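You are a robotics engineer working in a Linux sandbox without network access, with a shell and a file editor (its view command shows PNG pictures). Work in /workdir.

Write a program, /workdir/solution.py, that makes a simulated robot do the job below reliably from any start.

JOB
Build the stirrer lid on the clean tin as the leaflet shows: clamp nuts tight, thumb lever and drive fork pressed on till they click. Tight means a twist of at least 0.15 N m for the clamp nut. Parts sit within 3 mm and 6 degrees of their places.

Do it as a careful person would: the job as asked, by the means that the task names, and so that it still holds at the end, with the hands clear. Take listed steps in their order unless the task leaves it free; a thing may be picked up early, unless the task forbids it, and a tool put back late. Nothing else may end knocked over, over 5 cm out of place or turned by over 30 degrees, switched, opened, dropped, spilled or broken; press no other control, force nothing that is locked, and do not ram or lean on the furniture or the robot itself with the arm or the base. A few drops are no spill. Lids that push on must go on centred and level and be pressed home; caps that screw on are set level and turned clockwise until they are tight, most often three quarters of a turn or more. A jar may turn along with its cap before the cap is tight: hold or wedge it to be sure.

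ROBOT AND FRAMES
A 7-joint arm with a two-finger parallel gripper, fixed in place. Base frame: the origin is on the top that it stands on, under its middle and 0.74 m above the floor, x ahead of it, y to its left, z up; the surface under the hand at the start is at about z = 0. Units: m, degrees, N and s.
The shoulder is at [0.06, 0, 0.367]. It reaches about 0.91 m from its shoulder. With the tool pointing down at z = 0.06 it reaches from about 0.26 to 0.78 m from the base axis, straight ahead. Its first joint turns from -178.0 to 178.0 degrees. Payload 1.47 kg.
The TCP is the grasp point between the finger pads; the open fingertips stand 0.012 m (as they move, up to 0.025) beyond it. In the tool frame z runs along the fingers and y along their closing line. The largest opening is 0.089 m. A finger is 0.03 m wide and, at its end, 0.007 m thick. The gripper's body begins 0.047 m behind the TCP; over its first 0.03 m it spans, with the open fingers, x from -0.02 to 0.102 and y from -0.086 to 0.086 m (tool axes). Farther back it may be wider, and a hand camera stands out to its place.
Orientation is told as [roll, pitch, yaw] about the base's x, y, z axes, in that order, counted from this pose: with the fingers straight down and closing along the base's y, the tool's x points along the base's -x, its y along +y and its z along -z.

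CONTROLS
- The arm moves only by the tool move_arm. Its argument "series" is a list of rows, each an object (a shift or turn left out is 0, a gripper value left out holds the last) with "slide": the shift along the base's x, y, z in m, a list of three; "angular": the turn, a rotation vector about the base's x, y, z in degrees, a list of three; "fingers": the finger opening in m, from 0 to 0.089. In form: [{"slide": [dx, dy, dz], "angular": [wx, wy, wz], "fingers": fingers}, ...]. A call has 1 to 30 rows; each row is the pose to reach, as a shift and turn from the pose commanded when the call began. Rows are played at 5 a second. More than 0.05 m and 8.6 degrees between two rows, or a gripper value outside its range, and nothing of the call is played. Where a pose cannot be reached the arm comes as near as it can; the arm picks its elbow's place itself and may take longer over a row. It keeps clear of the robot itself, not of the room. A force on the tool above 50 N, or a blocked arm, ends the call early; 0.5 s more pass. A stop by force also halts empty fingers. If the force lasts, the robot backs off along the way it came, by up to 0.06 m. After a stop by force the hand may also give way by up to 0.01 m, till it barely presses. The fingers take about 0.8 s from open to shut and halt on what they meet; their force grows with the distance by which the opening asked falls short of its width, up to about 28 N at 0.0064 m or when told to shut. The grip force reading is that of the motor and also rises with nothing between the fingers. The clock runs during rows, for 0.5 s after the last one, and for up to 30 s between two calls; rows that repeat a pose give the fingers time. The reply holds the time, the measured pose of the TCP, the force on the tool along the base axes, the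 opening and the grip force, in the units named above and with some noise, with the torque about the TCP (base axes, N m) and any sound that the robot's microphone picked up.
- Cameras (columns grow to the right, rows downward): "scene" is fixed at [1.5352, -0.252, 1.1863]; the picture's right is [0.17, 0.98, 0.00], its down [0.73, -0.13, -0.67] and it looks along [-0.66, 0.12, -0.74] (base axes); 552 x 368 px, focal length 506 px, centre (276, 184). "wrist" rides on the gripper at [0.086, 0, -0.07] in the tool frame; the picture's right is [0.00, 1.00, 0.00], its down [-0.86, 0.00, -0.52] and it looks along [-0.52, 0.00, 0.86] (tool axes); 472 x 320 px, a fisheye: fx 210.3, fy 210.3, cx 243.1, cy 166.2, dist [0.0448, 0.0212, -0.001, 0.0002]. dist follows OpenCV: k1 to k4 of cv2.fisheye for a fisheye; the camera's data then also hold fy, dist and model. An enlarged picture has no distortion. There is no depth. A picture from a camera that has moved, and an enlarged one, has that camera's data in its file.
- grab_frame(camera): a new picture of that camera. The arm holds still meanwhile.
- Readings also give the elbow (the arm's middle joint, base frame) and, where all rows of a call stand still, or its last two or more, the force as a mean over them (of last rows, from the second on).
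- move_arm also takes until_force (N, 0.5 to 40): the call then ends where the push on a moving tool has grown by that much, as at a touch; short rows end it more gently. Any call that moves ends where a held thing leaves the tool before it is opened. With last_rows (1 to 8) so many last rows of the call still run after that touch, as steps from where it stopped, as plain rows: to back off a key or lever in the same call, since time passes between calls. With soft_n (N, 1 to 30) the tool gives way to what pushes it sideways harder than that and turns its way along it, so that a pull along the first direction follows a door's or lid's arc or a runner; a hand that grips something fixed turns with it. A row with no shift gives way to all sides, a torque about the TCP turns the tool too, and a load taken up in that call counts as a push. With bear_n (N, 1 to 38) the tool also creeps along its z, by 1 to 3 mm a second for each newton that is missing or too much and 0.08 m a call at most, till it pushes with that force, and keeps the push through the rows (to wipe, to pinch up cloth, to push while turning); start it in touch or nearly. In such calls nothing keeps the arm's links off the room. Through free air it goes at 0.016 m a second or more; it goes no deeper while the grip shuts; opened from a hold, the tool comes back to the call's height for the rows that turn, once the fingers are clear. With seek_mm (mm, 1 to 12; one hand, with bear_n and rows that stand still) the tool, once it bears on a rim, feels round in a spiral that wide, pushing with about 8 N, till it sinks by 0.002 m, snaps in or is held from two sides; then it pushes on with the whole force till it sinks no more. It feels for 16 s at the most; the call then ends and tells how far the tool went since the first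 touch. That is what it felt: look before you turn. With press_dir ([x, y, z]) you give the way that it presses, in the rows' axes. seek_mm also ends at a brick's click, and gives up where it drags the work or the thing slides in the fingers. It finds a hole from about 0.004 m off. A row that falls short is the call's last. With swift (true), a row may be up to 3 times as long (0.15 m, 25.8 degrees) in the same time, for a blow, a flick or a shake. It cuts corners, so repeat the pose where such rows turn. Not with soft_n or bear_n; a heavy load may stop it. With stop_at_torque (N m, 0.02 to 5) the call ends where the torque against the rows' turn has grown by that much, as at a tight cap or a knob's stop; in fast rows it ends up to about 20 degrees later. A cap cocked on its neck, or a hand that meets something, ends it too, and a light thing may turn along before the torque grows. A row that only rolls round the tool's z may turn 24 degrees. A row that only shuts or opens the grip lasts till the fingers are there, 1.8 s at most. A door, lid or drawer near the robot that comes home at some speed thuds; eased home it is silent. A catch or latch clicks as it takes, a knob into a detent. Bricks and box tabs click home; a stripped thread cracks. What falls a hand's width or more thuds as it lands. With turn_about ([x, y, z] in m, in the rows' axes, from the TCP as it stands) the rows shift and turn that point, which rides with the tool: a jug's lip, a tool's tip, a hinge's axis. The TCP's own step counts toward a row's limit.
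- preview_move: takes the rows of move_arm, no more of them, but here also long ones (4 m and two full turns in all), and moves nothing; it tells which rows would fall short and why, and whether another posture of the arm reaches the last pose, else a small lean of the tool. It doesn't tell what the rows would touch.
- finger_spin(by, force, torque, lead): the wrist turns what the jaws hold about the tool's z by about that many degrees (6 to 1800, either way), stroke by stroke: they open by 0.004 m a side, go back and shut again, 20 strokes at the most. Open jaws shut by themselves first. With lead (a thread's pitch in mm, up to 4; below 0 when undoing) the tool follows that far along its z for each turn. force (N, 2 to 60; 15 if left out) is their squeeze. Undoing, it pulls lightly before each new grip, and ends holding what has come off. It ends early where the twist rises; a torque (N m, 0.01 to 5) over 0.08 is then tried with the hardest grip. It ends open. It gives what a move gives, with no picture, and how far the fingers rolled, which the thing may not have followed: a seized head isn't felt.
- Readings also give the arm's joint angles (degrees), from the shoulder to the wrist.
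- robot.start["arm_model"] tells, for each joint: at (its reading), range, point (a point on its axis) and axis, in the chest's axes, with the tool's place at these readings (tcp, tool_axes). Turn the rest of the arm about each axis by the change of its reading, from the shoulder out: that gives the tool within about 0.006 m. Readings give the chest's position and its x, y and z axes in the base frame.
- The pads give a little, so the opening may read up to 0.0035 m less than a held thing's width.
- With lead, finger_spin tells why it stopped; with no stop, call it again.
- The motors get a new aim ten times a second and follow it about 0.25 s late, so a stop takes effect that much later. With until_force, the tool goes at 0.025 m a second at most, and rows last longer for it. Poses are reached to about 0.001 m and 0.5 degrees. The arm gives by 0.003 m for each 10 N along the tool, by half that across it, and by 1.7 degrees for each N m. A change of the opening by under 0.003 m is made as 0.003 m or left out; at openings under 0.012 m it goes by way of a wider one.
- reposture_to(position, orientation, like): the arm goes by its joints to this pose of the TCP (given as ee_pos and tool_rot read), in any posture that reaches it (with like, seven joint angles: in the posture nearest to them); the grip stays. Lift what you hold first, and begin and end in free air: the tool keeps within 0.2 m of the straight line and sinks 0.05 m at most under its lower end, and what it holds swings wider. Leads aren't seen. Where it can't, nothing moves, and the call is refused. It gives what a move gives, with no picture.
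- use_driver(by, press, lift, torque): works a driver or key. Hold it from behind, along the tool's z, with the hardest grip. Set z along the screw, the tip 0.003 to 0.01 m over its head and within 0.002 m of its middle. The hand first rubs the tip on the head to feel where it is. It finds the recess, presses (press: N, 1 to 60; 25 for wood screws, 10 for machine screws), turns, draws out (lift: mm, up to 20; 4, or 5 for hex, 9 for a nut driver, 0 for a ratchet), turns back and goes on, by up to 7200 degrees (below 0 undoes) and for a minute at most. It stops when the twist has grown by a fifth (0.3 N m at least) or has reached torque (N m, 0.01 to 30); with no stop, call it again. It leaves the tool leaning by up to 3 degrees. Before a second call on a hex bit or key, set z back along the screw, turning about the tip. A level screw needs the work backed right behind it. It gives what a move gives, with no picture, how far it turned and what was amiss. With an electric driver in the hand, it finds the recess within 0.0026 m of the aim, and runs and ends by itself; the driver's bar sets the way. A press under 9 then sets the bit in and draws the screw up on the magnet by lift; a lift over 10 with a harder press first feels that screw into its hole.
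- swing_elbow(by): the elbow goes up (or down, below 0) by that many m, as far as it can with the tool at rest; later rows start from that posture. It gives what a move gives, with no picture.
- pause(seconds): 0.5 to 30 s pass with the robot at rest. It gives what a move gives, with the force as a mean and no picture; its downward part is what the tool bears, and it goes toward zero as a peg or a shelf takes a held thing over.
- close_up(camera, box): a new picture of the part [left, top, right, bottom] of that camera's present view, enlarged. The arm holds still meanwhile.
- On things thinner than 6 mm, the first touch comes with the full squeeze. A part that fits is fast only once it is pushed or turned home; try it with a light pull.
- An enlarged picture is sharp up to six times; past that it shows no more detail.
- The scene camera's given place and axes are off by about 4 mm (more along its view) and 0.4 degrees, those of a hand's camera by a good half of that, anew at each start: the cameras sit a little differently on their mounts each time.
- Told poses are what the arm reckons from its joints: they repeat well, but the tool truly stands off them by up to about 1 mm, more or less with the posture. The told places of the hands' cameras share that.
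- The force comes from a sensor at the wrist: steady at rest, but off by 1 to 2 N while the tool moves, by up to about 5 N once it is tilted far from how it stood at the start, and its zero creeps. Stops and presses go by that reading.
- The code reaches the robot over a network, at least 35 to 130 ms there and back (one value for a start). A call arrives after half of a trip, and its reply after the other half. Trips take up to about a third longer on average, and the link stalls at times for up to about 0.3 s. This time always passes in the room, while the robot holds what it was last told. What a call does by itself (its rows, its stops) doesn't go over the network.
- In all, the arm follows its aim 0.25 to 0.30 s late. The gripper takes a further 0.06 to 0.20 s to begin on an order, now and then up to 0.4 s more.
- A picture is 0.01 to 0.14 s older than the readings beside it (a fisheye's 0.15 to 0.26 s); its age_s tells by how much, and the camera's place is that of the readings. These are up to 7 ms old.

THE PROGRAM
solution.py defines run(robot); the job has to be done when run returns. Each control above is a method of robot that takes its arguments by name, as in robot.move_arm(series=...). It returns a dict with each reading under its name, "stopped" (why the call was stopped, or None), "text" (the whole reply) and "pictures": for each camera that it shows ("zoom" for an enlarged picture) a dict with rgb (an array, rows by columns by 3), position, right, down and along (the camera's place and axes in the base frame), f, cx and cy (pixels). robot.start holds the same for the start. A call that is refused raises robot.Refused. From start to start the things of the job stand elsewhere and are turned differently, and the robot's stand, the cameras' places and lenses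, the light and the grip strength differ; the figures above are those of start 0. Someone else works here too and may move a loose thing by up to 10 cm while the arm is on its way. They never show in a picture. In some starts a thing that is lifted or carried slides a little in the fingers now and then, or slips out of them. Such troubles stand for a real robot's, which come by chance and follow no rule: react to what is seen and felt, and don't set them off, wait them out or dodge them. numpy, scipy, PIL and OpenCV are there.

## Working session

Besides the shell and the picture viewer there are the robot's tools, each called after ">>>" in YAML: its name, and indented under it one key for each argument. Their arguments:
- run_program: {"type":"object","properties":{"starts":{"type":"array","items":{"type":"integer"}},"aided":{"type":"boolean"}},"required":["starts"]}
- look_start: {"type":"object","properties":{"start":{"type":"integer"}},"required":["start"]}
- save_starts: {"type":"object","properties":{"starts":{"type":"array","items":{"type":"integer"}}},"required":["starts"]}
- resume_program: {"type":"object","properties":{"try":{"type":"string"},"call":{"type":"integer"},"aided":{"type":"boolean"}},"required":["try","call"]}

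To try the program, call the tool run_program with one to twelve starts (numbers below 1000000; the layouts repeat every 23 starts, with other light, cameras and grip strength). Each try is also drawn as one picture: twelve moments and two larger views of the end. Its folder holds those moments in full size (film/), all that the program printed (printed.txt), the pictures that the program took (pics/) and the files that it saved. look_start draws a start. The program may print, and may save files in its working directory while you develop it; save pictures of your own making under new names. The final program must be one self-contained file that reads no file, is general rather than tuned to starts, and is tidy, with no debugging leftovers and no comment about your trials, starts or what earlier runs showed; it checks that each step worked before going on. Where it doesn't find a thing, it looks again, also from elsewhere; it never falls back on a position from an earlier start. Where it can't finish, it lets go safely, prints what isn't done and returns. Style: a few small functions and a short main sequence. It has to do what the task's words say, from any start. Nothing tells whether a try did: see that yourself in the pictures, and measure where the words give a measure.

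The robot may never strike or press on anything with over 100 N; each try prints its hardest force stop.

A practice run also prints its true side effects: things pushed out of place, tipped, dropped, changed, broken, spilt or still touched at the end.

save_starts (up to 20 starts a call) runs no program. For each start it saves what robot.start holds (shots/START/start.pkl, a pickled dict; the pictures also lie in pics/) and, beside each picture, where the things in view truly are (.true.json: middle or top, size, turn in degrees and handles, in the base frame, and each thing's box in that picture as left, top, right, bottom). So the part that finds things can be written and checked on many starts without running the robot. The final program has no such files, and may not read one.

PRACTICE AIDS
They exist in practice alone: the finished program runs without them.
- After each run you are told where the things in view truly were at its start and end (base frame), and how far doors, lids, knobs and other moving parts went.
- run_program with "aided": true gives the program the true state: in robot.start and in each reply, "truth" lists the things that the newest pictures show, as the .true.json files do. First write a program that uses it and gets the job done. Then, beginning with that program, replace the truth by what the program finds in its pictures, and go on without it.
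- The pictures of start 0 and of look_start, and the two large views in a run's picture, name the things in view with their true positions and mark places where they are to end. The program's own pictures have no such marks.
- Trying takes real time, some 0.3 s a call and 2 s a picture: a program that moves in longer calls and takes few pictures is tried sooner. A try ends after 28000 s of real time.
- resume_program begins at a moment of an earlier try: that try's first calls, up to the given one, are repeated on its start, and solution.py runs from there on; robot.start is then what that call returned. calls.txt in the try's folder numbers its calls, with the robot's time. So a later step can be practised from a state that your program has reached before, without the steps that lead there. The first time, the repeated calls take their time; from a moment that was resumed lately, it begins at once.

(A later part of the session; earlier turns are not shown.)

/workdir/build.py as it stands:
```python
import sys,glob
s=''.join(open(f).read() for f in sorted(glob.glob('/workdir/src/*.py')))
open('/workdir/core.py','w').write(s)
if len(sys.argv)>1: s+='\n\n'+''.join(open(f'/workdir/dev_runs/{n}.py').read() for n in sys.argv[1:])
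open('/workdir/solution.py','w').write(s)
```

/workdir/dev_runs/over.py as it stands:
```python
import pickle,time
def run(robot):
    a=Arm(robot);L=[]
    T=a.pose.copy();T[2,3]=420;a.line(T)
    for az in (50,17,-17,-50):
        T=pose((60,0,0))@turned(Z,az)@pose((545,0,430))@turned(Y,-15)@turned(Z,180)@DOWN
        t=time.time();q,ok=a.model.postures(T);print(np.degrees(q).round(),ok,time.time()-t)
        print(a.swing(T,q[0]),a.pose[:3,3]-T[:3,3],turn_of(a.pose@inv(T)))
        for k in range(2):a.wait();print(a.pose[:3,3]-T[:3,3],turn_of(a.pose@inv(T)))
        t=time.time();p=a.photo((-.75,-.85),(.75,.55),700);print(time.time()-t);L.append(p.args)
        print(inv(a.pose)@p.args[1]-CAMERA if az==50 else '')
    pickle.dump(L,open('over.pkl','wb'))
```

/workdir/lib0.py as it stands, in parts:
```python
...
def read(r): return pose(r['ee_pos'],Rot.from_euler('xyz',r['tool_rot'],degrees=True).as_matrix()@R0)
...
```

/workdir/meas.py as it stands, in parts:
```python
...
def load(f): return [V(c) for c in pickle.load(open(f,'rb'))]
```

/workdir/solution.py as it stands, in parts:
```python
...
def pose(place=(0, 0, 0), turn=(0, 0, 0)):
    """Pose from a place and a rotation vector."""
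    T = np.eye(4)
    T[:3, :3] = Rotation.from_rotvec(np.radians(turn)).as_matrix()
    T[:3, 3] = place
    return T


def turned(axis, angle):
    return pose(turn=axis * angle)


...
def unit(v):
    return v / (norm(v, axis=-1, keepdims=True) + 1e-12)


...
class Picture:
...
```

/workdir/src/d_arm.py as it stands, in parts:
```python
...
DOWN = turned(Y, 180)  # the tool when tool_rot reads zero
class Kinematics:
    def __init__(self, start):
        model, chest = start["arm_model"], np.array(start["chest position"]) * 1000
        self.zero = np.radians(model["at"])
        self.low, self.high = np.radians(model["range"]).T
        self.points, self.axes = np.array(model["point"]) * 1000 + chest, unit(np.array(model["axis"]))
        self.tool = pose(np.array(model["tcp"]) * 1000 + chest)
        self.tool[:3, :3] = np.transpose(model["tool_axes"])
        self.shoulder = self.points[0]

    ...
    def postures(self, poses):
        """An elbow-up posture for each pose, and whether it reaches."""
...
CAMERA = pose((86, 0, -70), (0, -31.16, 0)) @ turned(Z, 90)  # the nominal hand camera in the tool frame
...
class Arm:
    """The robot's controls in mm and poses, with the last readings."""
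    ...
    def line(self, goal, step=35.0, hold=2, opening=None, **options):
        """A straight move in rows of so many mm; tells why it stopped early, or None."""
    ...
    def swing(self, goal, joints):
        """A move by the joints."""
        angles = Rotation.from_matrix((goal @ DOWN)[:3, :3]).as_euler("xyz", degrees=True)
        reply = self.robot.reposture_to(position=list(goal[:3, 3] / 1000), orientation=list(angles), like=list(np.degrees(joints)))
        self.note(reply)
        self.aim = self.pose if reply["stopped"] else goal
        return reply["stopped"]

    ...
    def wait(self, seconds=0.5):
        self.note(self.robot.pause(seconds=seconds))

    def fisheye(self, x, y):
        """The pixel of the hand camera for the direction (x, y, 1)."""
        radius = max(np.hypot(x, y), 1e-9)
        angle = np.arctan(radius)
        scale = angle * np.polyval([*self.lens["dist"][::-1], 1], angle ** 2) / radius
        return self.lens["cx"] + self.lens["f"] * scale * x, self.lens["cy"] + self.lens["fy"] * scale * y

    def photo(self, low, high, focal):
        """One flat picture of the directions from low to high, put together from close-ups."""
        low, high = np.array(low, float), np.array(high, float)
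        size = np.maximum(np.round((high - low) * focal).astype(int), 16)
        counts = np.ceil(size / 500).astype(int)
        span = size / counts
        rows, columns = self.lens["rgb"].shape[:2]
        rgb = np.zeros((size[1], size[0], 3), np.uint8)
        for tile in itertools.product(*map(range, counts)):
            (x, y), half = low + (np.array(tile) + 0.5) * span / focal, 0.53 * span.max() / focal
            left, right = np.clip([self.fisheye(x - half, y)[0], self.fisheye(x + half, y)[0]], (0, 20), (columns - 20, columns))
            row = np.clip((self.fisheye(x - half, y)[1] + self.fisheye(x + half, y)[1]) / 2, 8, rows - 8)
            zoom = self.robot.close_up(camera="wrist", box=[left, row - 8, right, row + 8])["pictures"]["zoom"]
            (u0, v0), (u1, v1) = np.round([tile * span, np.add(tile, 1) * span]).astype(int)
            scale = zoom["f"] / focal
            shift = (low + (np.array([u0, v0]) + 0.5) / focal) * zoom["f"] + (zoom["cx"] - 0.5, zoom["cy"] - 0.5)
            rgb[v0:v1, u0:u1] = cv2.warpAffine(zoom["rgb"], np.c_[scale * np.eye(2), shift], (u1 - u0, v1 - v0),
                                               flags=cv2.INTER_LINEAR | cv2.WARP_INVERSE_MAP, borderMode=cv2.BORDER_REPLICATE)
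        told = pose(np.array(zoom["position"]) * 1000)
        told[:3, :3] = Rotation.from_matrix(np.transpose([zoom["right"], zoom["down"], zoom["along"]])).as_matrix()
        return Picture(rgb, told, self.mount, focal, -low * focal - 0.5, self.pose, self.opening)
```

View /workdir/tmp/o.png

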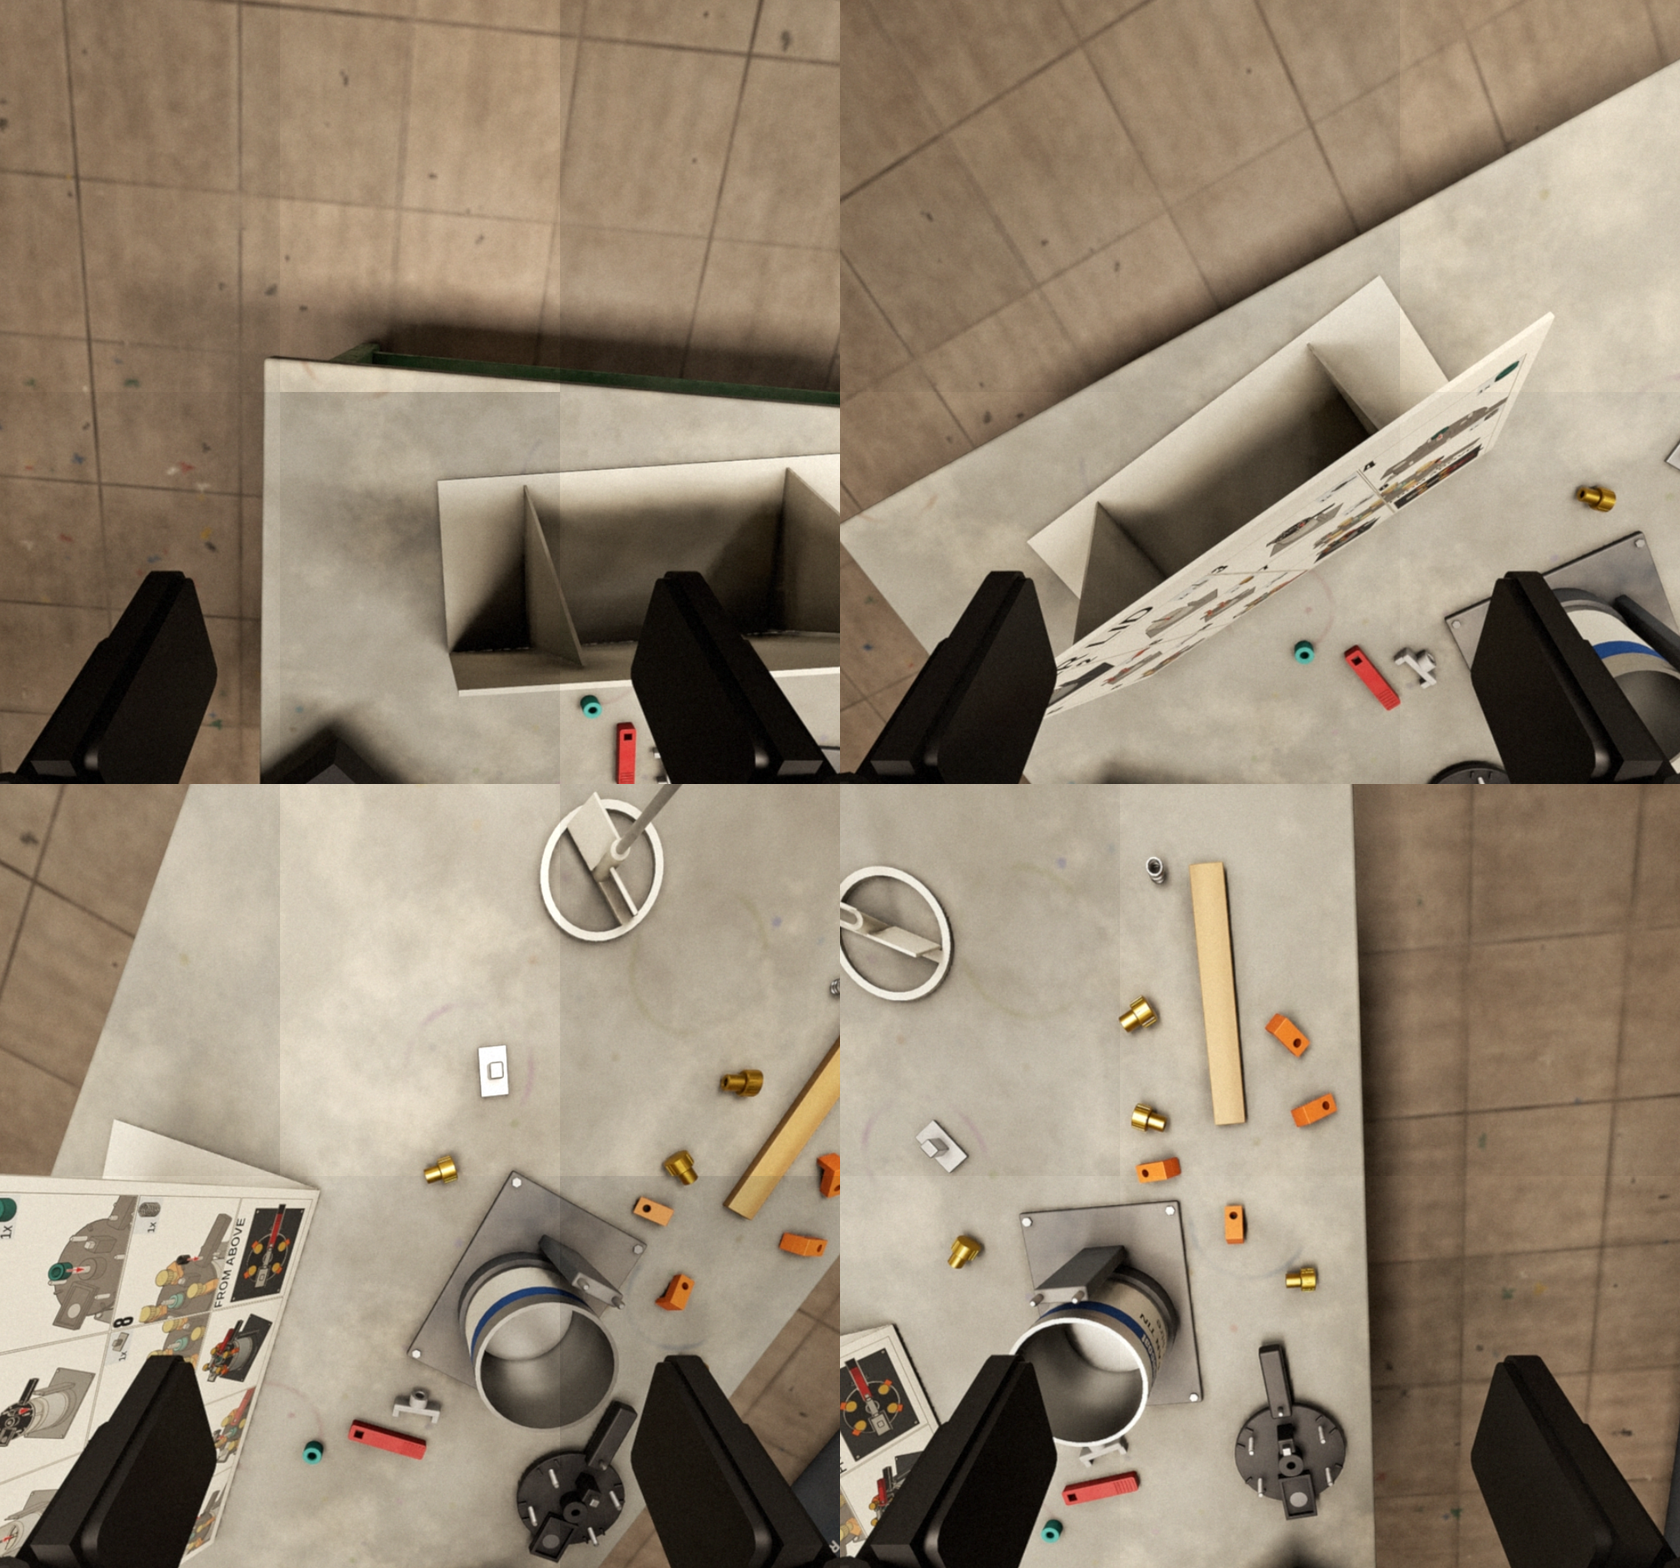

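View /workdir/tmp/leaf.png

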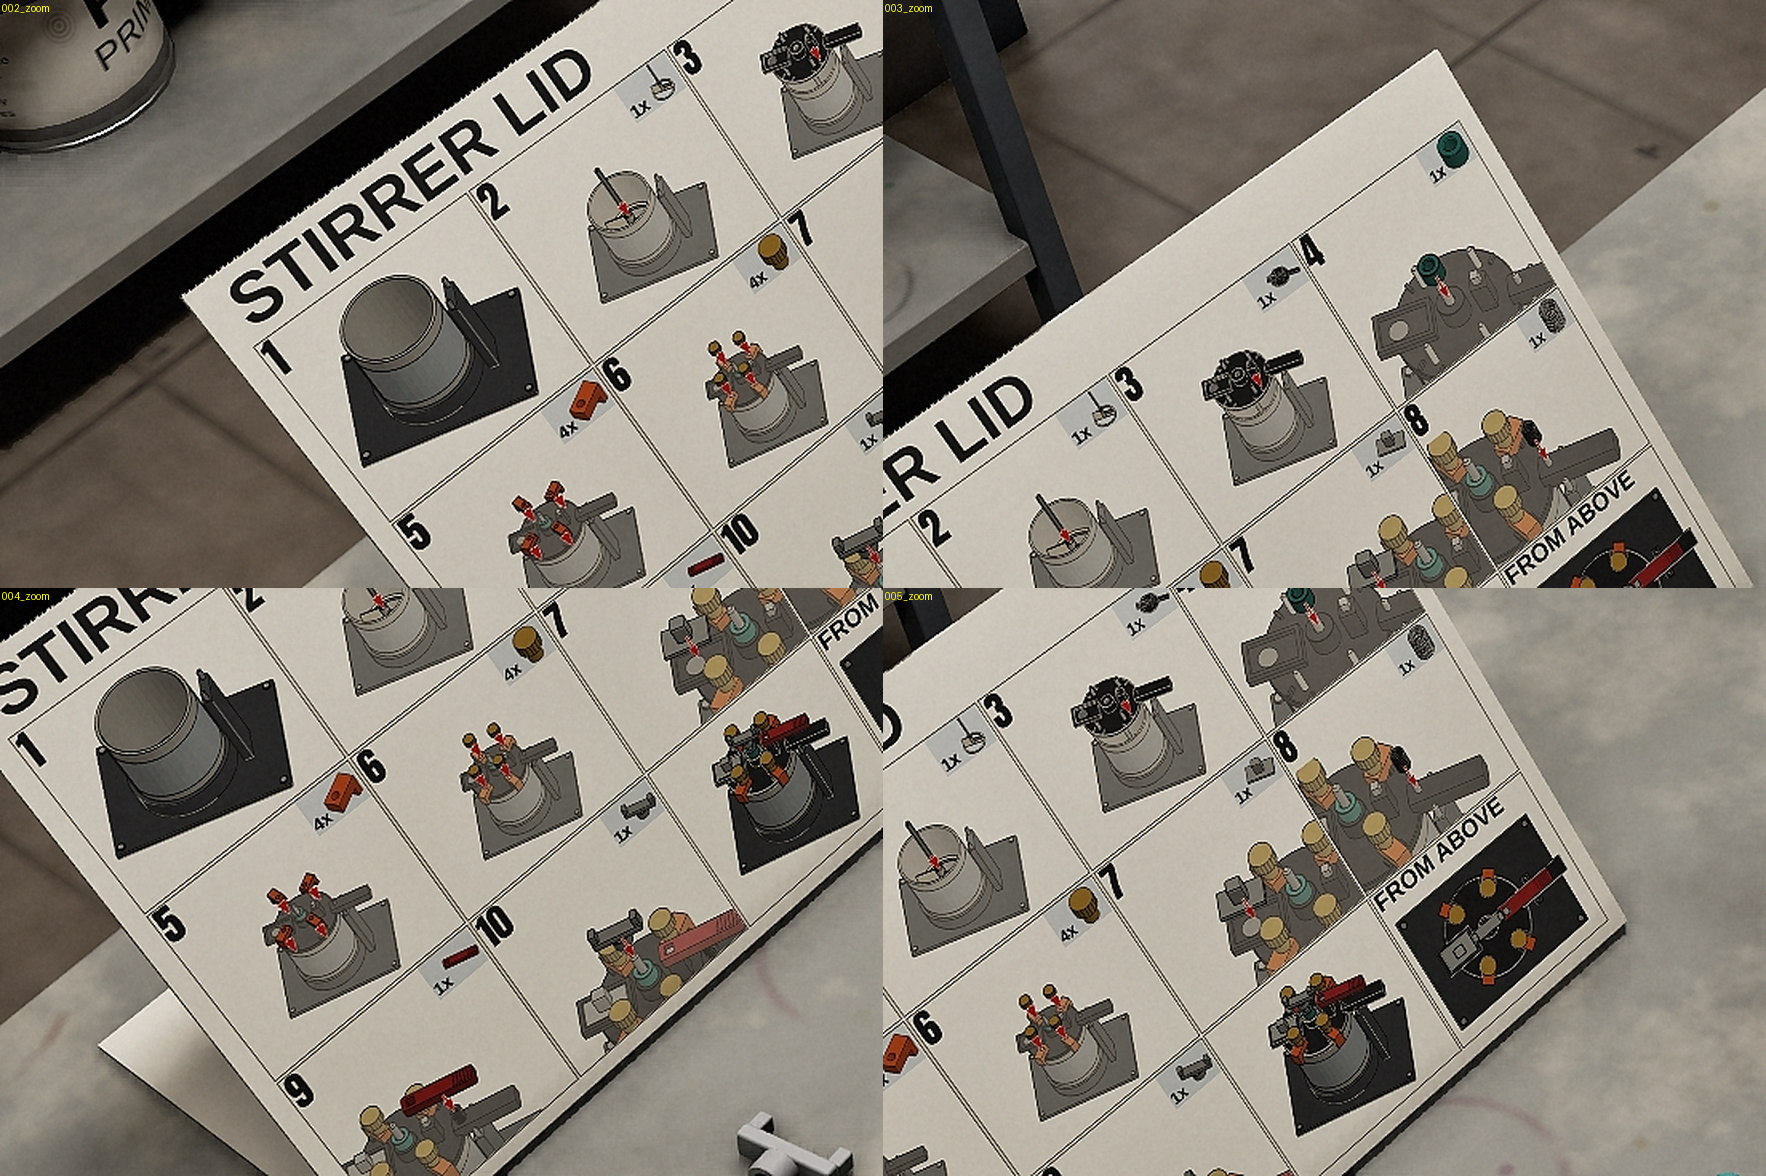

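```bash
cd /workdir && python - <<'E'
s=open('src/d_arm.py').read()
a=s.index('    def photo(')
s=s[:a]+'''    def photo(self, low, high, focal):
        """One flat picture of the directions from low to high, put together from close-ups."""
        low, high = np.array(low, float), np.array(high, float)
        size = np.maximum(np.round((high - low) * focal).astype(int), 16)
        counts = np.ceil(size / 520).astype(int)
        span = (high - low) / counts
        rows, columns = self.lens["rgb"].shape[:2]
        image = np.full((size[1], size[0], 3), np.nan, np.float32)
        for tile in itertools.product(*map(range, counts)):
            (x, y), half = low + (np.array(tile) + 0.5) * span, 0.53 * span.max()
            (left, v0), (right, v1) = self.fisheye(x - half, y), self.fisheye(x + half, y)
            left, right = np.clip([left, right], (0, 20), (columns - 20, columns))
            row = np.clip((v0 + v1) / 2, 8, rows - 8)
            zoom = self.robot.close_up(camera="wrist", box=[left, row - 8, right, row + 8])["pictures"]["zoom"]
            shift = (low + 0.5 / focal) * zoom["f"] + (zoom["cx"] - 0.5, zoom["cy"] - 0.5)
            piece = cv2.warpAffine(np.log(zoom["rgb"] + np.float32(12)), np.c_[zoom["f"] / focal * np.eye(2), shift], size,
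                                   flags=cv2.INTER_LINEAR | cv2.WARP_INVERSE_MAP, borderValue=(np.nan,) * 3)
            shared = (piece - image)[np.isfinite(piece + image).all(2)]
            if len(shared):
                piece -= np.median(shared, 0)  # each close-up has its own exposure
            image = np.where(np.isnan(image), piece, image)
        told = pose(np.array(zoom["position"]) * 1000)
        told[:3, :3] = Rotation.from_matrix(np.transpose([zoom["right"], zoom["down"], zoom["along"]])).as_matrix()
        return Picture(image, told, self.mount, focal, -low * focal - 0.5, self.pose, self.opening)
'''
open('src/d_arm.py','w').write(s)
open('dev_runs/over.py','w').write('''import pickle,time
def run(robot):
    a=Arm(robot);L=[]
    T=a.pose.copy();T[2,3]=450;a.line(T)
    for az in (56,28,0,-28,-56):
        T=pose((60,0,0))@turned(Z,az)@pose((460,0,530))@turned(Y,-18)@turned(Z,180)@DOWN
        q,ok=a.model.postures(T)
        a.swing(T,q[0]);a.wait()
        p=a.photo((-.62,-.88),(.62,.42),780);L.append((p.args[0].astype(np.float16),)+p.args[1:])
    print(np.degrees(q).round(),ok)
    pickle.dump(L,open('over.pkl','wb'))
    if abs(robot.start['ee_pos'][0]-X1)<1e-3 and abs(robot.start['ee_pos'][1]-Y1)<1e-3:
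        C=pose((600,-325,400));z=unit(np.array([495,-430,190.])-C[:3,3]);x=unit(np.cross(z,Z));C[:3,:3]=np.c_[x,np.cross(z,x),z]
        T=C@turned(X,-15)@inv(CAMERA);q,ok=a.model.postures(T);print(np.degrees(q).round(),ok,T[:3,3])
        if ok[0]:
            a.swing(T,q[0]);a.wait();p=a.photo((-.5,-.7),(.5,.15),1200);pickle.dump(p.args,open('leaf.pkl','wb'))
''')
import pickle
st=pickle.load(open('shots/1/start.pkl','rb'));print(st['ee_pos'])
open('dev_runs/over.py','a').write('X1,Y1=%r,%r\n'%tuple(st['ee_pos'][:2]))
print(st['arm_model'])
E
python build.py over; tail -3 solution.py
```

```text
[0.2209, 0.3457, 0.3938]
{'at': [56.61, -19.08, 7.27, 125.01, 2.46, 73.91, -117.18], 'range': [[-175.0, 175.0], [-116.0, 118.0], [-175.0, 175.0], [-3.0, 181.0], [-175.0, 175.0], [-95.0, 178.0], [-175.0, 175.0]], 'point': [[0.06, 0.0, 0.0], [0.06, 0.0, 0.0], [0.0073, -0.08, 0.2769], [0.0288, -0.0352, 0.294], [0.1861, 0.2781, 0.2736], [0.1861, 0.2781, 0.2736], [0.2209, 0.3457, 0.1767]], 'axis': [[0.0, 0.0, 1.0], [-0.8349, 0.5503, 0.0], [-0.1799, -0.273, 0.945], [-0.894, 0.4461, -0.0414], [0.4393, 0.8547, -0.2766], [-0.8894, 0.4571, -0.0001], [0.0003, 0.0004, -1.0]], 'slides': [False, False, False, False, False, False, False], 'tcp': [0.2209, 0.3458, 0.0269], 'tool_axes': [[-1.0, 0.0003, -0.0003], [0.0003, 1.0, 0.0004], [0.0003, 0.0004, -1.0]]}
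        if ok[0]:
            a.swing(T,q[0]);a.wait();p=a.photo((-.5,-.7),(.5,.15),1200);pickle.dump(p.args,open('leaf.pkl','wb'))
X1,Y1=0.2209,0.3457
```

>>> run_program:
  starts: [0,1,2,3,4,5,6,7,8,9,10,11]
  aided: true

```text
start 0: the program ran to its end; ended at 23 s after 31 calls; force stops 0; side effects: none; picture: runs/008_start0/film.png
truly, at the start (base frame, m): stirrer paddle middle [0.302, -0.105, 0.092], turned 107.0 degrees; stirrer lid middle [0.793, -0.236, 0.027], turned -69.0 degrees; shaft seal middle [0.619, -0.265, 0.007], turned 160.0 degrees; rim clamp middle [0.489, 0.22, 0.007], turned -33.0 degrees; rim clamp middle [0.447, -0.197, 0.007], turned -43.0 degrees; rim clamp middle [0.362, 0.185, 0.007], turned -123.0 degrees; rim clamp middle [0.248, 0.096, 0.007], turned 96.0 degrees; pouring slide middle [0.558, 0.087, 0.012], turned 157.0 degrees; lever spring middle [0.457, 0.092, 0.009], turned 18.0 degrees; clamp nut middle [0.662, -0.025, 0.011], turned -159.0 degrees; clamp nut middle [0.306, 0.122, 0.011], turned -26.0 degrees; clamp nut middle [0.335, 0.079, 0.011], turned 85.0 degrees; clamp nut middle [0.306, 0.295, 0.011], turned 63.0 degrees; thumb lever middle [0.667, -0.333, 0.006], turned -140.0 degrees; drive fork middle [0.708, -0.438, 0.008], turned -127.0 degrees; clamp rest middle [0.424, 0.184, 0.006], turned 135.0 degrees
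truly, at the end (base frame, m): stirrer paddle middle [0.302, -0.105, 0.092], turned 107.0 degrees; stirrer lid middle [0.793, -0.236, 0.027], turned -69.0 degrees; shaft seal middle [0.619, -0.265, 0.007], turned 160.0 degrees; rim clamp middle [0.489, 0.22, 0.007], turned -33.0 degrees; rim clamp middle [0.447, -0.197, 0.007], turned -43.0 degrees; rim clamp middle [0.362, 0.185, 0.007], turned -123.0 degrees; rim clamp middle [0.248, 0.096, 0.007], turned 96.0 degrees; pouring slide middle [0.558, 0.087, 0.012], turned 157.0 degrees; clamp nut middle [0.662, -0.025, 0.011], turned -159.0 degrees; clamp nut middle [0.306, 0.122, 0.011], turned -26.0 degrees; clamp nut middle [0.335, 0.079, 0.011], turned 85.0 degrees; clamp nut middle [0.306, 0.295, 0.011], turned 63.0 degrees; thumb lever middle [0.667, -0.333, 0.006], turned -140.0 degrees; drive fork middle [0.708, -0.438, 0.008], turned -127.0 degrees
[[-56. -16.  -0. 106.  -0.  72.  -0.]] [ True]

start 1: the program ran to its end; ended at 26 s after 39 calls; force stops 0; side effects: none; picture: runs/008_start1/film.png
truly, at the start (base frame, m): stirrer paddle middle [0.242, 0.106, 0.092], turned 38.0 degrees; stirrer lid middle [0.7, 0.004, 0.027], turned 128.0 degrees; shaft seal middle [0.521, -0.186, 0.007], turned -35.0 degrees; rim clamp middle [0.553, 0.232, 0.007], turned 169.0 degrees; rim clamp middle [0.259, 0.373, 0.007], turned -69.0 degrees; rim clamp middle [0.255, 0.23, 0.007], turned 116.0 degrees; rim clamp middle [0.4, 0.126, 0.007], turned -130.0 degrees; pouring slide middle [0.407, -0.089, 0.012], turned -30.0 degrees; lever spring middle [0.537, 0.109, 0.009], turned -141.0 degrees; clamp nut middle [0.323, 0.153, 0.011], turned 103.0 degrees; clamp nut middle [0.337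, 0.016, 0.011], turned -19.0 degrees; clamp nut middle [0.291, 0.408, 0.011], turned 152.0 degrees; clamp nut middle [0.483, 0.157, 0.011], turned 142.0 degrees; thumb lever middle [0.713, -0.244, 0.006], turned 65.0 degrees; drive fork middle [0.744, -0.323, 0.008], turned 19.0 degrees; clamp rest middle [0.389, 0.29, 0.006], turned 135.0 degrees
truly, at the end (base frame, m): stirrer paddle middle [0.242, 0.106, 0.092], turned 38.0 degrees; stirrer lid middle [0.7, 0.004, 0.027], turned 128.0 degrees; shaft seal middle [0.521, -0.186, 0.007], turned -35.0 degrees; rim clamp middle [0.553, 0.232, 0.007], turned 169.0 degrees; rim clamp middle [0.259, 0.373, 0.007], turned -69.0 degrees; rim clamp middle [0.255, 0.23, 0.007], turned 116.0 degrees; rim clamp middle [0.4, 0.126, 0.007], turned -130.0 degrees; pouring slide middle [0.407, -0.089, 0.012], turned -30.0 degrees; lever spring middle [0.537, 0.109, 0.009], turned -141.0 degrees; clamp nut middle [0.323, 0.153, 0.011], turned 103.0 degrees; clamp nut middle [0.337, 0.016, 0.011], turned -19.0 degrees; clamp nut middle [0.291, 0.408, 0.011], turned 152.0 degrees; clamp nut middle [0.483, 0.157, 0.011], turned 142.0 degrees; thumb lever middle [0.713, -0.244, 0.006], turned 65.0 degrees; drive fork middle [0.744, -0.323, 0.008], turned 19.0 degrees; leaflet middle [0.46, -0.379, 0.133], turned 135.0 degrees
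[[-56. -16.   0. 106.  -0.  72.  -0.]] [ True]
[[-14.  61.  -1.  41. -43. 105. 119.]] [ True] [ 599.22219097 -325.77780903  289.1181258 ]

start 2: the program ran to its end; ended at 21 s after 31 calls; force stops 0; side effects: none; picture: runs/008_start2/film.png
truly, at the start (base frame, m): stirrer paddle middle [0.274, -0.022, 0.092], turned -135.0 degrees; stirrer lid middle [0.838, -0.286, 0.027], turned -158.0 degrees; shaft seal middle [0.598, -0.225, 0.007], turned 126.0 degrees; rim clamp middle [0.603, 0.054, 0.007], turned 63.0 degrees; rim clamp middle [0.282, 0.28, 0.007], turned 165.0 degrees; rim clamp middle [0.311, 0.117, 0.007], turned -48.0 degrees; rim clamp middle [0.635, 0.117, 0.007], turned 17.0 degrees; pouring slide middle [0.363, 0.021, 0.012], turned -36.0 degrees; lever spring middle [0.409, 0.185, 0.009], turned 84.0 degrees; clamp nut middle [0.577, 0.146, 0.011], turned -174.0 degrees; clamp nut middle [0.324, 0.209, 0.011], turned 7.0 degrees; clamp nut middle [0.368, 0.411, 0.011], turned -58.0 degrees; clamp nut middle [0.451, 0.119, 0.011], turned 80.0 degrees; thumb lever middle [0.785, -0.038, 0.006], turned -162.0 degrees; drive fork middle [0.627, -0.112, 0.008], turned 158.0 degrees; clamp rest middle [0.424, 0.255, 0.006], turned 135.0 degrees
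truly, at the end (base frame, m): stirrer paddle middle [0.274, -0.022, 0.092], turned -135.0 degrees; stirrer lid middle [0.838, -0.286, 0.027], turned -158.0 degrees; shaft seal middle [0.598, -0.225, 0.007], turned 126.0 degrees; rim clamp middle [0.603, 0.054, 0.007], turned 63.0 degrees; rim clamp middle [0.282, 0.28, 0.007], turned 165.0 degrees; rim clamp middle [0.311, 0.117, 0.007], turned -48.0 degrees; rim clamp middle [0.635, 0.117, 0.007], turned 17.0 degrees; pouring slide middle [0.363, 0.021, 0.012], turned -36.0 degrees; lever spring middle [0.409, 0.185, 0.009], turned 84.0 degrees; clamp nut middle [0.577, 0.146, 0.011], turned -174.0 degrees; clamp nut middle [0.324, 0.209, 0.011], turned 7.0 degrees; clamp nut middle [0.368, 0.411, 0.011], turned -58.0 degrees; clamp nut middle [0.451, 0.119, 0.011], turned 80.0 degrees; thumb lever middle [0.785, -0.038, 0.006], turned -162.0 degrees; drive fork middle [0.627, -0.112, 0.008], turned 158.0 degrees
[[-56. -16.   0. 106.  -0.  72.   0.]] [ True]

start 3: the program ran to its end; ended at 20 s after 31 calls; force stops 0; side effects: none; picture: runs/008_start3/film.png
truly, at the start (base frame, m): stirrer paddle middle [0.269, -0.118, 0.092], turned 48.0 degrees; stirrer lid middle [0.738, -0.097, 0.027], turned -55.0 degrees; shaft seal middle [0.433, 0.024, 0.007], turned -178.0 degrees; rim clamp middle [0.339, 0.177, 0.007], turned 19.0 degrees; rim clamp middle [0.57, 0.089, 0.007], turned 19.0 degrees; rim clamp middle [0.39, -0.141, 0.007], turned -88.0 degrees; rim clamp middle [0.469, 0.231, 0.007], turned 130.0 degrees; pouring slide middle [0.665, -0.223, 0.012], turned -37.0 degrees; lever spring middle [0.348, 0.002, 0.009], turned 141.0 degrees; clamp nut middle [0.558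, 0.141, 0.011], turned -29.0 degrees; clamp nut middle [0.627, 0.025, 0.011], turned -115.0 degrees; clamp nut middle [0.268, 0.082, 0.011], turned -145.0 degrees; clamp nut middle [0.349, 0.36, 0.011], turned -46.0 degrees; thumb lever middle [0.625, -0.378, 0.006], turned -45.0 degrees; drive fork middle [0.558, -0.249, 0.008], turned 61.0 degrees; clamp rest middle [0.424, 0.184, 0.006], turned 135.0 degrees
truly, at the end (base frame, m): stirrer paddle middle [0.269, -0.118, 0.092], turned 48.0 degrees; stirrer lid middle [0.738, -0.097, 0.027], turned -55.0 degrees; shaft seal middle [0.433, 0.024, 0.007], turned -178.0 degrees; rim clamp middle [0.339, 0.177, 0.007], turned 19.0 degrees; rim clamp middle [0.57, 0.089, 0.007], turned 19.0 degrees; rim clamp middle [0.39, -0.141, 0.007], turned -88.0 degrees; rim clamp middle [0.469, 0.231, 0.007], turned 130.0 degrees; pouring slide middle [0.665, -0.223, 0.012], turned -37.0 degrees; clamp nut middle [0.558, 0.141, 0.011], turned -29.0 degrees; clamp nut middle [0.627, 0.025, 0.011], turned -115.0 degrees; clamp nut middle [0.268, 0.082, 0.011], turned -145.0 degrees; clamp nut middle [0.349, 0.36, 0.011], turned -46.0 degrees; thumb lever middle [0.625, -0.378, 0.006], turned -45.0 degrees; drive fork middle [0.558, -0.249, 0.008], turned 61.0 degrees
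[[-56. -16.   0. 106.  -0.  72.   0.]] [ True]

start 4: the program ran to its end; ended at 20 s after 31 calls; force stops 0; side effects: none; picture: runs/008_start4/film.png
truly, at the start (base frame, m): stirrer paddle middle [0.344, -0.185, 0.092], turned -139.0 degrees; stirrer lid middle [0.713, -0.223, 0.027], turned 54.0 degrees; shaft seal middle [0.61, -0.389, 0.007], turned -153.0 degrees; rim clamp middle [0.367, 0.272, 0.007], turned 53.0 degrees; rim clamp middle [0.566, 0.107, 0.007], turned 6.0 degrees; rim clamp middle [0.297, 0.095, 0.007], turned 30.0 degrees; rim clamp middle [0.439, 0.078, 0.007], turned 10.0 degrees; pouring slide middle [0.608, 0.033, 0.012], turned 50.0 degrees; lever spring middle [0.689, -0.039, 0.009], turned 113.0 degrees; clamp nut middle [0.4, -0.049, 0.011], turned 163.0 degrees; clamp nut middle [0.548, 0.193, 0.011], turned -152.0 degrees; clamp nut middle [0.347, 0.003, 0.011], turned -64.0 degrees; clamp nut middle [0.424, 0.003, 0.011], turned 166.0 degrees; thumb lever middle [0.534, -0.284, 0.006], turned -70.0 degrees; drive fork middle [0.795, -0.348, 0.008], turned 93.0 degrees; clamp rest middle [0.46, 0.148, 0.006], turned 135.0 degrees
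truly, at the end (base frame, m): stirrer paddle middle [0.344, -0.185, 0.092], turned -139.0 degrees; stirrer lid middle [0.713, -0.223, 0.027], turned 54.0 degrees; shaft seal middle [0.61, -0.389, 0.007], turned -153.0 degrees; rim clamp middle [0.367, 0.272, 0.007], turned 53.0 degrees; rim clamp middle [0.566, 0.107, 0.007], turned 6.0 degrees; rim clamp middle [0.297, 0.095, 0.007], turned 30.0 degrees; rim clamp middle [0.439, 0.078, 0.007], turned 10.0 degrees; pouring slide middle [0.608, 0.033, 0.012], turned 50.0 degrees; lever spring middle [0.689, -0.039, 0.009], turned 113.0 degrees; clamp nut middle [0.4, -0.049, 0.011], turned 163.0 degrees; clamp nut middle [0.548, 0.193, 0.011], turned -152.0 degrees; clamp nut middle [0.347, 0.003, 0.011], turned -64.0 degrees; thumb lever middle [0.534, -0.284, 0.006], turned -70.0 degrees; drive fork middle [0.795, -0.348, 0.008], turned 93.0 degrees
[[-56. -16.   0. 106.   0.  72.  -0.]] [ True]

start 5: the program ran to its end; ended at 21 s after 31 calls; force stops 0; side effects: none; picture: runs/008_start5/film.png
truly, at the start (base frame, m): stirrer paddle middle [0.266, 0.063, 0.092], turned -125.0 degrees; stirrer lid middle [0.807, -0.27, 0.027], turned 51.0 degrees; shaft seal middle [0.725, -0.1, 0.007], turned -115.0 degrees; rim clamp middle [0.385, -0.086, 0.007], turned 30.0 degrees; rim clamp middle [0.427, 0.021, 0.007], turned 113.0 degrees; rim clamp middle [0.619, 0.069, 0.007], turned -171.0 degrees; rim clamp middle [0.321, 0.191, 0.007], turned 49.0 degrees; pouring slide middle [0.774, -0.068, 0.012], turned 74.0 degrees; clamp nut middle [0.275, -0.064, 0.011], turned -166.0 degrees; clamp nut middle [0.324, -0.017, 0.011], turned -125.0 degrees; clamp nut middle [0.392,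 0.092, 0.011], turned 127.0 degrees; clamp nut middle [0.585, 0.128, 0.011], turned 144.0 degrees; thumb lever middle [0.404, -0.142, 0.006], turned -146.0 degrees; drive fork middle [0.644, -0.202, 0.008], turned -140.0 degrees; leaflet middle [0.592, -0.472, 0.133], turned 133.0 degrees
truly, at the end (base frame, m): stirrer paddle middle [0.266, 0.063, 0.092], turned -125.0 degrees; stirrer lid middle [0.807, -0.27, 0.027], turned 51.0 degrees; shaft seal middle [0.725, -0.1, 0.007], turned -115.0 degrees; rim clamp middle [0.385, -0.086, 0.007], turned 30.0 degrees; rim clamp middle [0.427, 0.021, 0.007], turned 113.0 degrees; rim clamp middle [0.619, 0.069, 0.007], turned -171.0 degrees; rim clamp middle [0.321, 0.191, 0.007], turned 49.0 degrees; pouring slide middle [0.774, -0.068, 0.012], turned 74.0 degrees; clamp nut middle [0.275, -0.064, 0.011], turned -166.0 degrees; clamp nut middle [0.324, -0.017, 0.011], turned -125.0 degrees; clamp nut middle [0.392, 0.092, 0.011], turned 127.0 degrees; clamp nut middle [0.585, 0.128, 0.011], turned 144.0 degrees; thumb lever middle [0.404, -0.142, 0.006], turned -146.0 degrees; drive fork middle [0.644, -0.202, 0.008], turned -140.0 degrees
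[[-56. -16.   0. 106.  -0.  72.   0.]] [ True]

start 6: the program ran to its end; ended at 21 s after 31 calls; force stops 0; side effects: none; picture: runs/008_start6/film.png
truly, at the start (base frame, m): stirrer paddle middle [0.32, 0.116, 0.092], turned -124.0 degrees; stirrer lid middle [0.801, -0.139, 0.027], turned 118.0 degrees; shaft seal middle [0.612, -0.055, 0.007], turned -126.0 degrees; rim clamp middle [0.308, -0.075, 0.007], turned -60.0 degrees; rim clamp middle [0.641, 0.122, 0.007], turned -69.0 degrees; rim clamp middle [0.21, 0.147, 0.007], turned -158.0 degrees; rim clamp middle [0.251, 0.298, 0.007], turned -134.0 degrees; pouring slide middle [0.498, 0.278, 0.012], turned -93.0 degrees; lever spring middle [0.247, 0.207, 0.009], turned 108.0 degrees; clamp nut middle [0.539, 0.222, 0.011], turned 79.0 degrees; clamp nut middle [0.568, 0.176, 0.011], turned 89.0 degrees; clamp nut middle [0.462, 0.347, 0.011], turned 146.0 degrees; clamp nut middle [0.351, 0.426, 0.011], turned 35.0 degrees; thumb lever middle [0.71, -0.326, 0.006], turned -87.0 degrees; drive fork middle [0.555, -0.184, 0.008], turned -90.0 degrees; clamp rest middle [0.389, 0.29, 0.006], turned 135.0 degrees
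truly, at the end (base frame, m): stirrer paddle middle [0.32, 0.116, 0.092], turned -124.0 degrees; stirrer lid middle [0.801, -0.139, 0.027], turned 118.0 degrees; shaft seal middle [0.612, -0.055, 0.007], turned -126.0 degrees; rim clamp middle [0.308, -0.075, 0.007], turned -60.0 degrees; rim clamp middle [0.641, 0.122, 0.007], turned -69.0 degrees; rim clamp middle [0.21, 0.147, 0.007], turned -158.0 degrees; rim clamp middle [0.251, 0.298, 0.007], turned -134.0 degrees; pouring slide middle [0.498, 0.278, 0.012], turned -93.0 degrees; clamp nut middle [0.539, 0.222, 0.011], turned 79.0 degrees; clamp nut middle [0.568, 0.176, 0.011], turned 89.0 degrees; clamp nut middle [0.462, 0.347, 0.011], turned 146.0 degrees; clamp nut middle [0.351, 0.426, 0.011], turned 35.0 degrees; thumb lever middle [0.71, -0.326, 0.006], turned -87.0 degrees; drive fork middle [0.555, -0.184, 0.008], turned -90.0 degrees
[[-56. -16.   0. 106.  -0.  72.   0.]] [ True]

start 7: the program ran to its end; ended at 19 s after 31 calls; force stops 0; side effects: none; picture: runs/008_start7/film.png
truly, at the start (base frame, m): stirrer paddle middle [0.25, -0.139, 0.092], turned -64.0 degrees; stirrer lid middle [0.789, -0.245, 0.027], turned -126.0 degrees; shaft seal middle [0.624, -0.278, 0.007], turned -5.0 degrees; rim clamp middle [0.708, 0.026, 0.007], turned -95.0 degrees; rim clamp middle [0.305, 0.043, 0.007], turned -46.0 degrees; rim clamp middle [0.521, 0.161, 0.007], turned -21.0 degrees; rim clamp middle [0.301, 0.174, 0.007], turned 79.0 degrees; pouring slide middle [0.621, 0.014, 0.012], turned -106.0 degrees; lever spring middle [0.348, -0.095, 0.009], turned 108.0 degrees; clamp nut middle [0.683, -0.066, 0.011], turned -9.0 degrees; clamp nut middle [0.428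, -0.183, 0.011], turned 93.0 degrees; clamp nut middle [0.343, 0.124, 0.011], turned 164.0 degrees; clamp nut middle [0.468, -0.04, 0.011], turned 97.0 degrees; thumb lever middle [0.511, -0.266, 0.006], turned 171.0 degrees; drive fork middle [0.756, -0.429, 0.008], turned -106.0 degrees; clamp rest middle [0.46, 0.148, 0.006], turned 135.0 degrees
truly, at the end (base frame, m): stirrer paddle middle [0.25, -0.139, 0.092], turned -64.0 degrees; stirrer lid middle [0.789, -0.245, 0.027], turned -126.0 degrees; shaft seal middle [0.624, -0.278, 0.007], turned -5.0 degrees; rim clamp middle [0.708, 0.026, 0.007], turned -95.0 degrees; rim clamp middle [0.305, 0.043, 0.007], turned -46.0 degrees; rim clamp middle [0.521, 0.161, 0.007], turned -21.0 degrees; rim clamp middle [0.301, 0.174, 0.007], turned 79.0 degrees; pouring slide middle [0.621, 0.014, 0.012], turned -106.0 degrees; clamp nut middle [0.683, -0.066, 0.011], turned -9.0 degrees; clamp nut middle [0.428, -0.183, 0.011], turned 93.0 degrees; clamp nut middle [0.343, 0.124, 0.011], turned 164.0 degrees; clamp nut middle [0.468, -0.04, 0.011], turned 97.0 degrees; thumb lever middle [0.511, -0.266, 0.006], turned 171.0 degrees; drive fork middle [0.756, -0.429, 0.008], turned -106.0 degrees
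[[-56. -16.   0. 106.  -0.  72.   0.]] [ True]

start 8: the program ran to its end; ended at 20 s after 31 calls; force stops 0; side effects: none; picture: runs/008_start8/film.png
truly, at the start (base frame, m): stirrer paddle middle [0.229, 0.143, 0.092], turned -112.0 degrees; stirrer lid middle [0.849, -0.229, 0.027], turned 41.0 degrees; shaft seal middle [0.349, -0.04, 0.007], turned -31.0 degrees; rim clamp middle [0.562, 0.102, 0.007], turned 57.0 degrees; rim clamp middle [0.38, 0.152, 0.007], turned 134.0 degrees; rim clamp middle [0.295, 0.216, 0.007], turned 161.0 degrees; rim clamp middle [0.488, 0.253, 0.007], turned 75.0 degrees; pouring slide middle [0.426, 0.072, 0.012], turned -158.0 degrees; lever spring middle [0.565, 0.226, 0.009], turned 37.0 degrees; clamp nut middle [0.702, 0.113, 0.011], turned 162.0 degrees; clamp nut middle [0.418, 0.344, 0.011], turned -79.0 degrees; clamp nut middle [0.282, 0.328, 0.011], turned 141.0 degrees; clamp nut middle [0.483, 0.133, 0.011], turned -45.0 degrees; thumb lever middle [0.394, -0.133, 0.006], turned 154.0 degrees; drive fork middle [0.669, -0.247, 0.008], turned 81.0 degrees; leaflet middle [0.589, -0.393, 0.133], turned 131.0 degrees
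truly, at the end (base frame, m): stirrer paddle middle [0.229, 0.143, 0.092], turned -112.0 degrees; stirrer lid middle [0.849, -0.229, 0.027], turned 41.0 degrees; shaft seal middle [0.349, -0.04, 0.007], turned -31.0 degrees; rim clamp middle [0.562, 0.102, 0.007], turned 57.0 degrees; rim clamp middle [0.38, 0.152, 0.007], turned 134.0 degrees; rim clamp middle [0.295, 0.216, 0.007], turned 161.0 degrees; rim clamp middle [0.488, 0.253, 0.007], turned 75.0 degrees; pouring slide middle [0.426, 0.072, 0.012], turned -158.0 degrees; lever spring middle [0.565, 0.226, 0.009], turned 37.0 degrees; clamp nut middle [0.702, 0.113, 0.011], turned 162.0 degrees; clamp nut middle [0.418, 0.344, 0.011], turned -79.0 degrees; clamp nut middle [0.282, 0.328, 0.011], turned 141.0 degrees; clamp nut middle [0.483, 0.133, 0.011], turned -45.0 degrees; thumb lever middle [0.394, -0.133, 0.006], turned 154.0 degrees; drive fork middle [0.669, -0.247, 0.008], turned 81.0 degrees
[[-56. -16.   0. 106.  -0.  72.   0.]] [ True]

start 9: the program ran to its end; ended at 20 s after 31 calls; force stops 0; side effects: none; picture: runs/008_start9/film.png
truly, at the start (base frame, m): stirrer paddle middle [0.263, 0.077, 0.092], turned -132.0 degrees; stirrer lid middle [0.81, -0.215, 0.027], turned 169.0 degrees; shaft seal middle [0.359, 0.123, 0.007], turned -58.0 degrees; rim clamp middle [0.328, 0.26, 0.007], turned -50.0 degrees; rim clamp middle [0.378, 0.183, 0.007], turned 80.0 degrees; rim clamp middle [0.575, 0.09, 0.007], turned 86.0 degrees; rim clamp middle [0.248, 0.254, 0.007], turned -17.0 degrees; pouring slide middle [0.797, -0.007, 0.012], turned -158.0 degrees; lever spring middle [0.602, 0.139, 0.009], turned -10.0 degrees; clamp nut middle [0.539, 0.162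, 0.011], turned 68.0 degrees; clamp nut middle [0.356, -0.036, 0.011], turned -28.0 degrees; clamp nut middle [0.208, 0.178, 0.011], turned -89.0 degrees; clamp nut middle [0.508, 0.251, 0.011], turned 94.0 degrees; thumb lever middle [0.329, -0.111, 0.006], turned -162.0 degrees; drive fork middle [0.672, -0.116, 0.008], turned -82.0 degrees; clamp rest middle [0.389, 0.29, 0.006], turned 135.0 degrees
truly, at the end (base frame, m): stirrer paddle middle [0.263, 0.077, 0.092], turned -132.0 degrees; stirrer lid middle [0.81, -0.215, 0.027], turned 169.0 degrees; shaft seal middle [0.359, 0.123, 0.007], turned -58.0 degrees; rim clamp middle [0.328, 0.26, 0.007], turned -50.0 degrees; rim clamp middle [0.378, 0.183, 0.007], turned 80.0 degrees; rim clamp middle [0.575, 0.09, 0.007], turned 86.0 degrees; rim clamp middle [0.248, 0.254, 0.007], turned -17.0 degrees; pouring slide middle [0.797, -0.007, 0.012], turned -158.0 degrees; clamp nut middle [0.539, 0.162, 0.011], turned 68.0 degrees; clamp nut middle [0.356, -0.036, 0.011], turned -28.0 degrees; clamp nut middle [0.208, 0.178, 0.011], turned -89.0 degrees; clamp nut middle [0.508, 0.251, 0.011], turned 94.0 degrees; thumb lever middle [0.329, -0.111, 0.006], turned -162.0 degrees; drive fork middle [0.672, -0.116, 0.008], turned -82.0 degrees
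[[-56. -16.   0. 106.  -0.  72.   0.]] [ True]

start 10: the program ran to its end; ended at 18 s after 31 calls; force stops 0; side effects: none; picture: runs/008_start10/film.png
truly, at the start (base frame, m): stirrer paddle middle [0.768, -0.366, 0.092], turned 19.0 degrees; stirrer lid middle [0.219, -0.23, 0.027], turned -39.0 degrees; shaft seal middle [0.331, 0.035, 0.007], turned 168.0 degrees; rim clamp middle [0.411, -0.488, 0.007], turned 64.0 degrees; rim clamp middle [0.398, -0.362, 0.007], turned 133.0 degrees; rim clamp middle [0.47, -0.519, 0.007], turned 0.0 degrees; rim clamp middle [0.484, -0.357, 0.007], turned -129.0 degrees; pouring slide middle [0.647, -0.245, 0.012], turned -11.0 degrees; lever spring middle [0.629, -0.543, 0.009], turned 22.0 degrees; clamp nut middle [0.316, -0.363, 0.011], turned 44.0 degrees; clamp nut middle [0.516, -0.388, 0.011], turned -157.0 degrees; clamp nut middle [0.577, -0.176, 0.011], turned 92.0 degrees; clamp nut middle [0.576, -0.448, 0.011], turned 71.0 degrees; thumb lever middle [0.322, -0.045, 0.006], turned -126.0 degrees; drive fork middle [0.352, -0.087, 0.008], turned -117.0 degrees; leaflet middle [0.479, 0.136, 0.133], turned -36.0 degrees
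truly, at the end (base frame, m): stirrer paddle middle [0.768, -0.366, 0.092], turned 19.0 degrees; stirrer lid middle [0.219, -0.23, 0.027], turned -39.0 degrees; shaft seal middle [0.331, 0.035, 0.007], turned 168.0 degrees; rim clamp middle [0.411, -0.488, 0.007], turned 64.0 degrees; rim clamp middle [0.398, -0.362, 0.007], turned 133.0 degrees; rim clamp middle [0.47, -0.519, 0.007], turned 0.0 degrees; rim clamp middle [0.484, -0.357, 0.007], turned -129.0 degrees; pouring slide middle [0.647, -0.245, 0.012], turned -11.0 degrees; lever spring middle [0.629, -0.543, 0.009], turned 22.0 degrees; clamp nut middle [0.316, -0.363, 0.011], turned 44.0 degrees; clamp nut middle [0.516, -0.388, 0.011], turned -157.0 degrees; clamp nut middle [0.577, -0.176, 0.011], turned 92.0 degrees; clamp nut middle [0.576, -0.448, 0.011], turned 71.0 degrees; thumb lever middle [0.322, -0.045, 0.006], turned -126.0 degrees; drive fork middle [0.352, -0.087, 0.008], turned -117.0 degrees
[[-56. -16.   0. 106.  -0.  72.   0.]] [ True]

start 11: the program ran to its end; ended at 23 s after 31 calls; force stops 0; side effects: none; picture: runs/008_start11/film.png
truly, at the start (base frame, m): stirrer paddle middle [0.256, 0.02, 0.092], turned 135.0 degrees; stirrer lid middle [0.815, -0.24, 0.027], turned -15.0 degrees; shaft seal middle [0.639, -0.209, 0.007], turned -72.0 degrees; rim clamp middle [0.312, 0.209, 0.007], turned 172.0 degrees; rim clamp middle [0.65, 0.152, 0.007], turned -125.0 degrees; rim clamp middle [0.355, -0.046, 0.007], turned -165.0 degrees; rim clamp middle [0.504, 0.314, 0.007], turned -158.0 degrees; pouring slide middle [0.654, 0.022, 0.012], turned 96.0 degrees; lever spring middle [0.389, 0.022, 0.009], turned 13.0 degrees; clamp nut middle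 [0.397, 0.199, 0.011], turned 167.0 degrees; clamp nut middle [0.176, 0.092, 0.011], turned -12.0 degrees; clamp nut middle [0.467, 0.082, 0.011], turned 122.0 degrees; clamp nut middle [0.563, 0.065, 0.011], turned -84.0 degrees; thumb lever middle [0.4, -0.124, 0.006], turned 162.0 degrees; drive fork middle [0.649, -0.279, 0.008], turned -56.0 degrees; clamp rest middle [0.46, 0.219, 0.006], turned 135.0 degrees
truly, at the end (base frame, m): stirrer paddle middle [0.256, 0.02, 0.092], turned 135.0 degrees; stirrer lid middle [0.815, -0.24, 0.027], turned -15.0 degrees; shaft seal middle [0.639, -0.209, 0.007], turned -72.0 degrees; rim clamp middle [0.312, 0.209, 0.007], turned 172.0 degrees; rim clamp middle [0.65, 0.152, 0.007], turned -125.0 degrees; rim clamp middle [0.355, -0.046, 0.007], turned -165.0 degrees; rim clamp middle [0.504, 0.314, 0.007], turned -158.0 degrees; pouring slide middle [0.654, 0.022, 0.012], turned 96.0 degrees; clamp nut middle [0.397, 0.199, 0.011], turned 167.0 degrees; clamp nut middle [0.176, 0.092, 0.011], turned -12.0 degrees; clamp nut middle [0.467, 0.082, 0.011], turned 122.0 degrees; clamp nut middle [0.563, 0.065, 0.011], turned -84.0 degrees; thumb lever middle [0.4, -0.124, 0.006], turned 162.0 degrees; drive fork middle [0.649, -0.279, 0.008], turned -56.0 degrees
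[[-56. -16.   0. 106.  -0.  72.   0.]] [ True]
```

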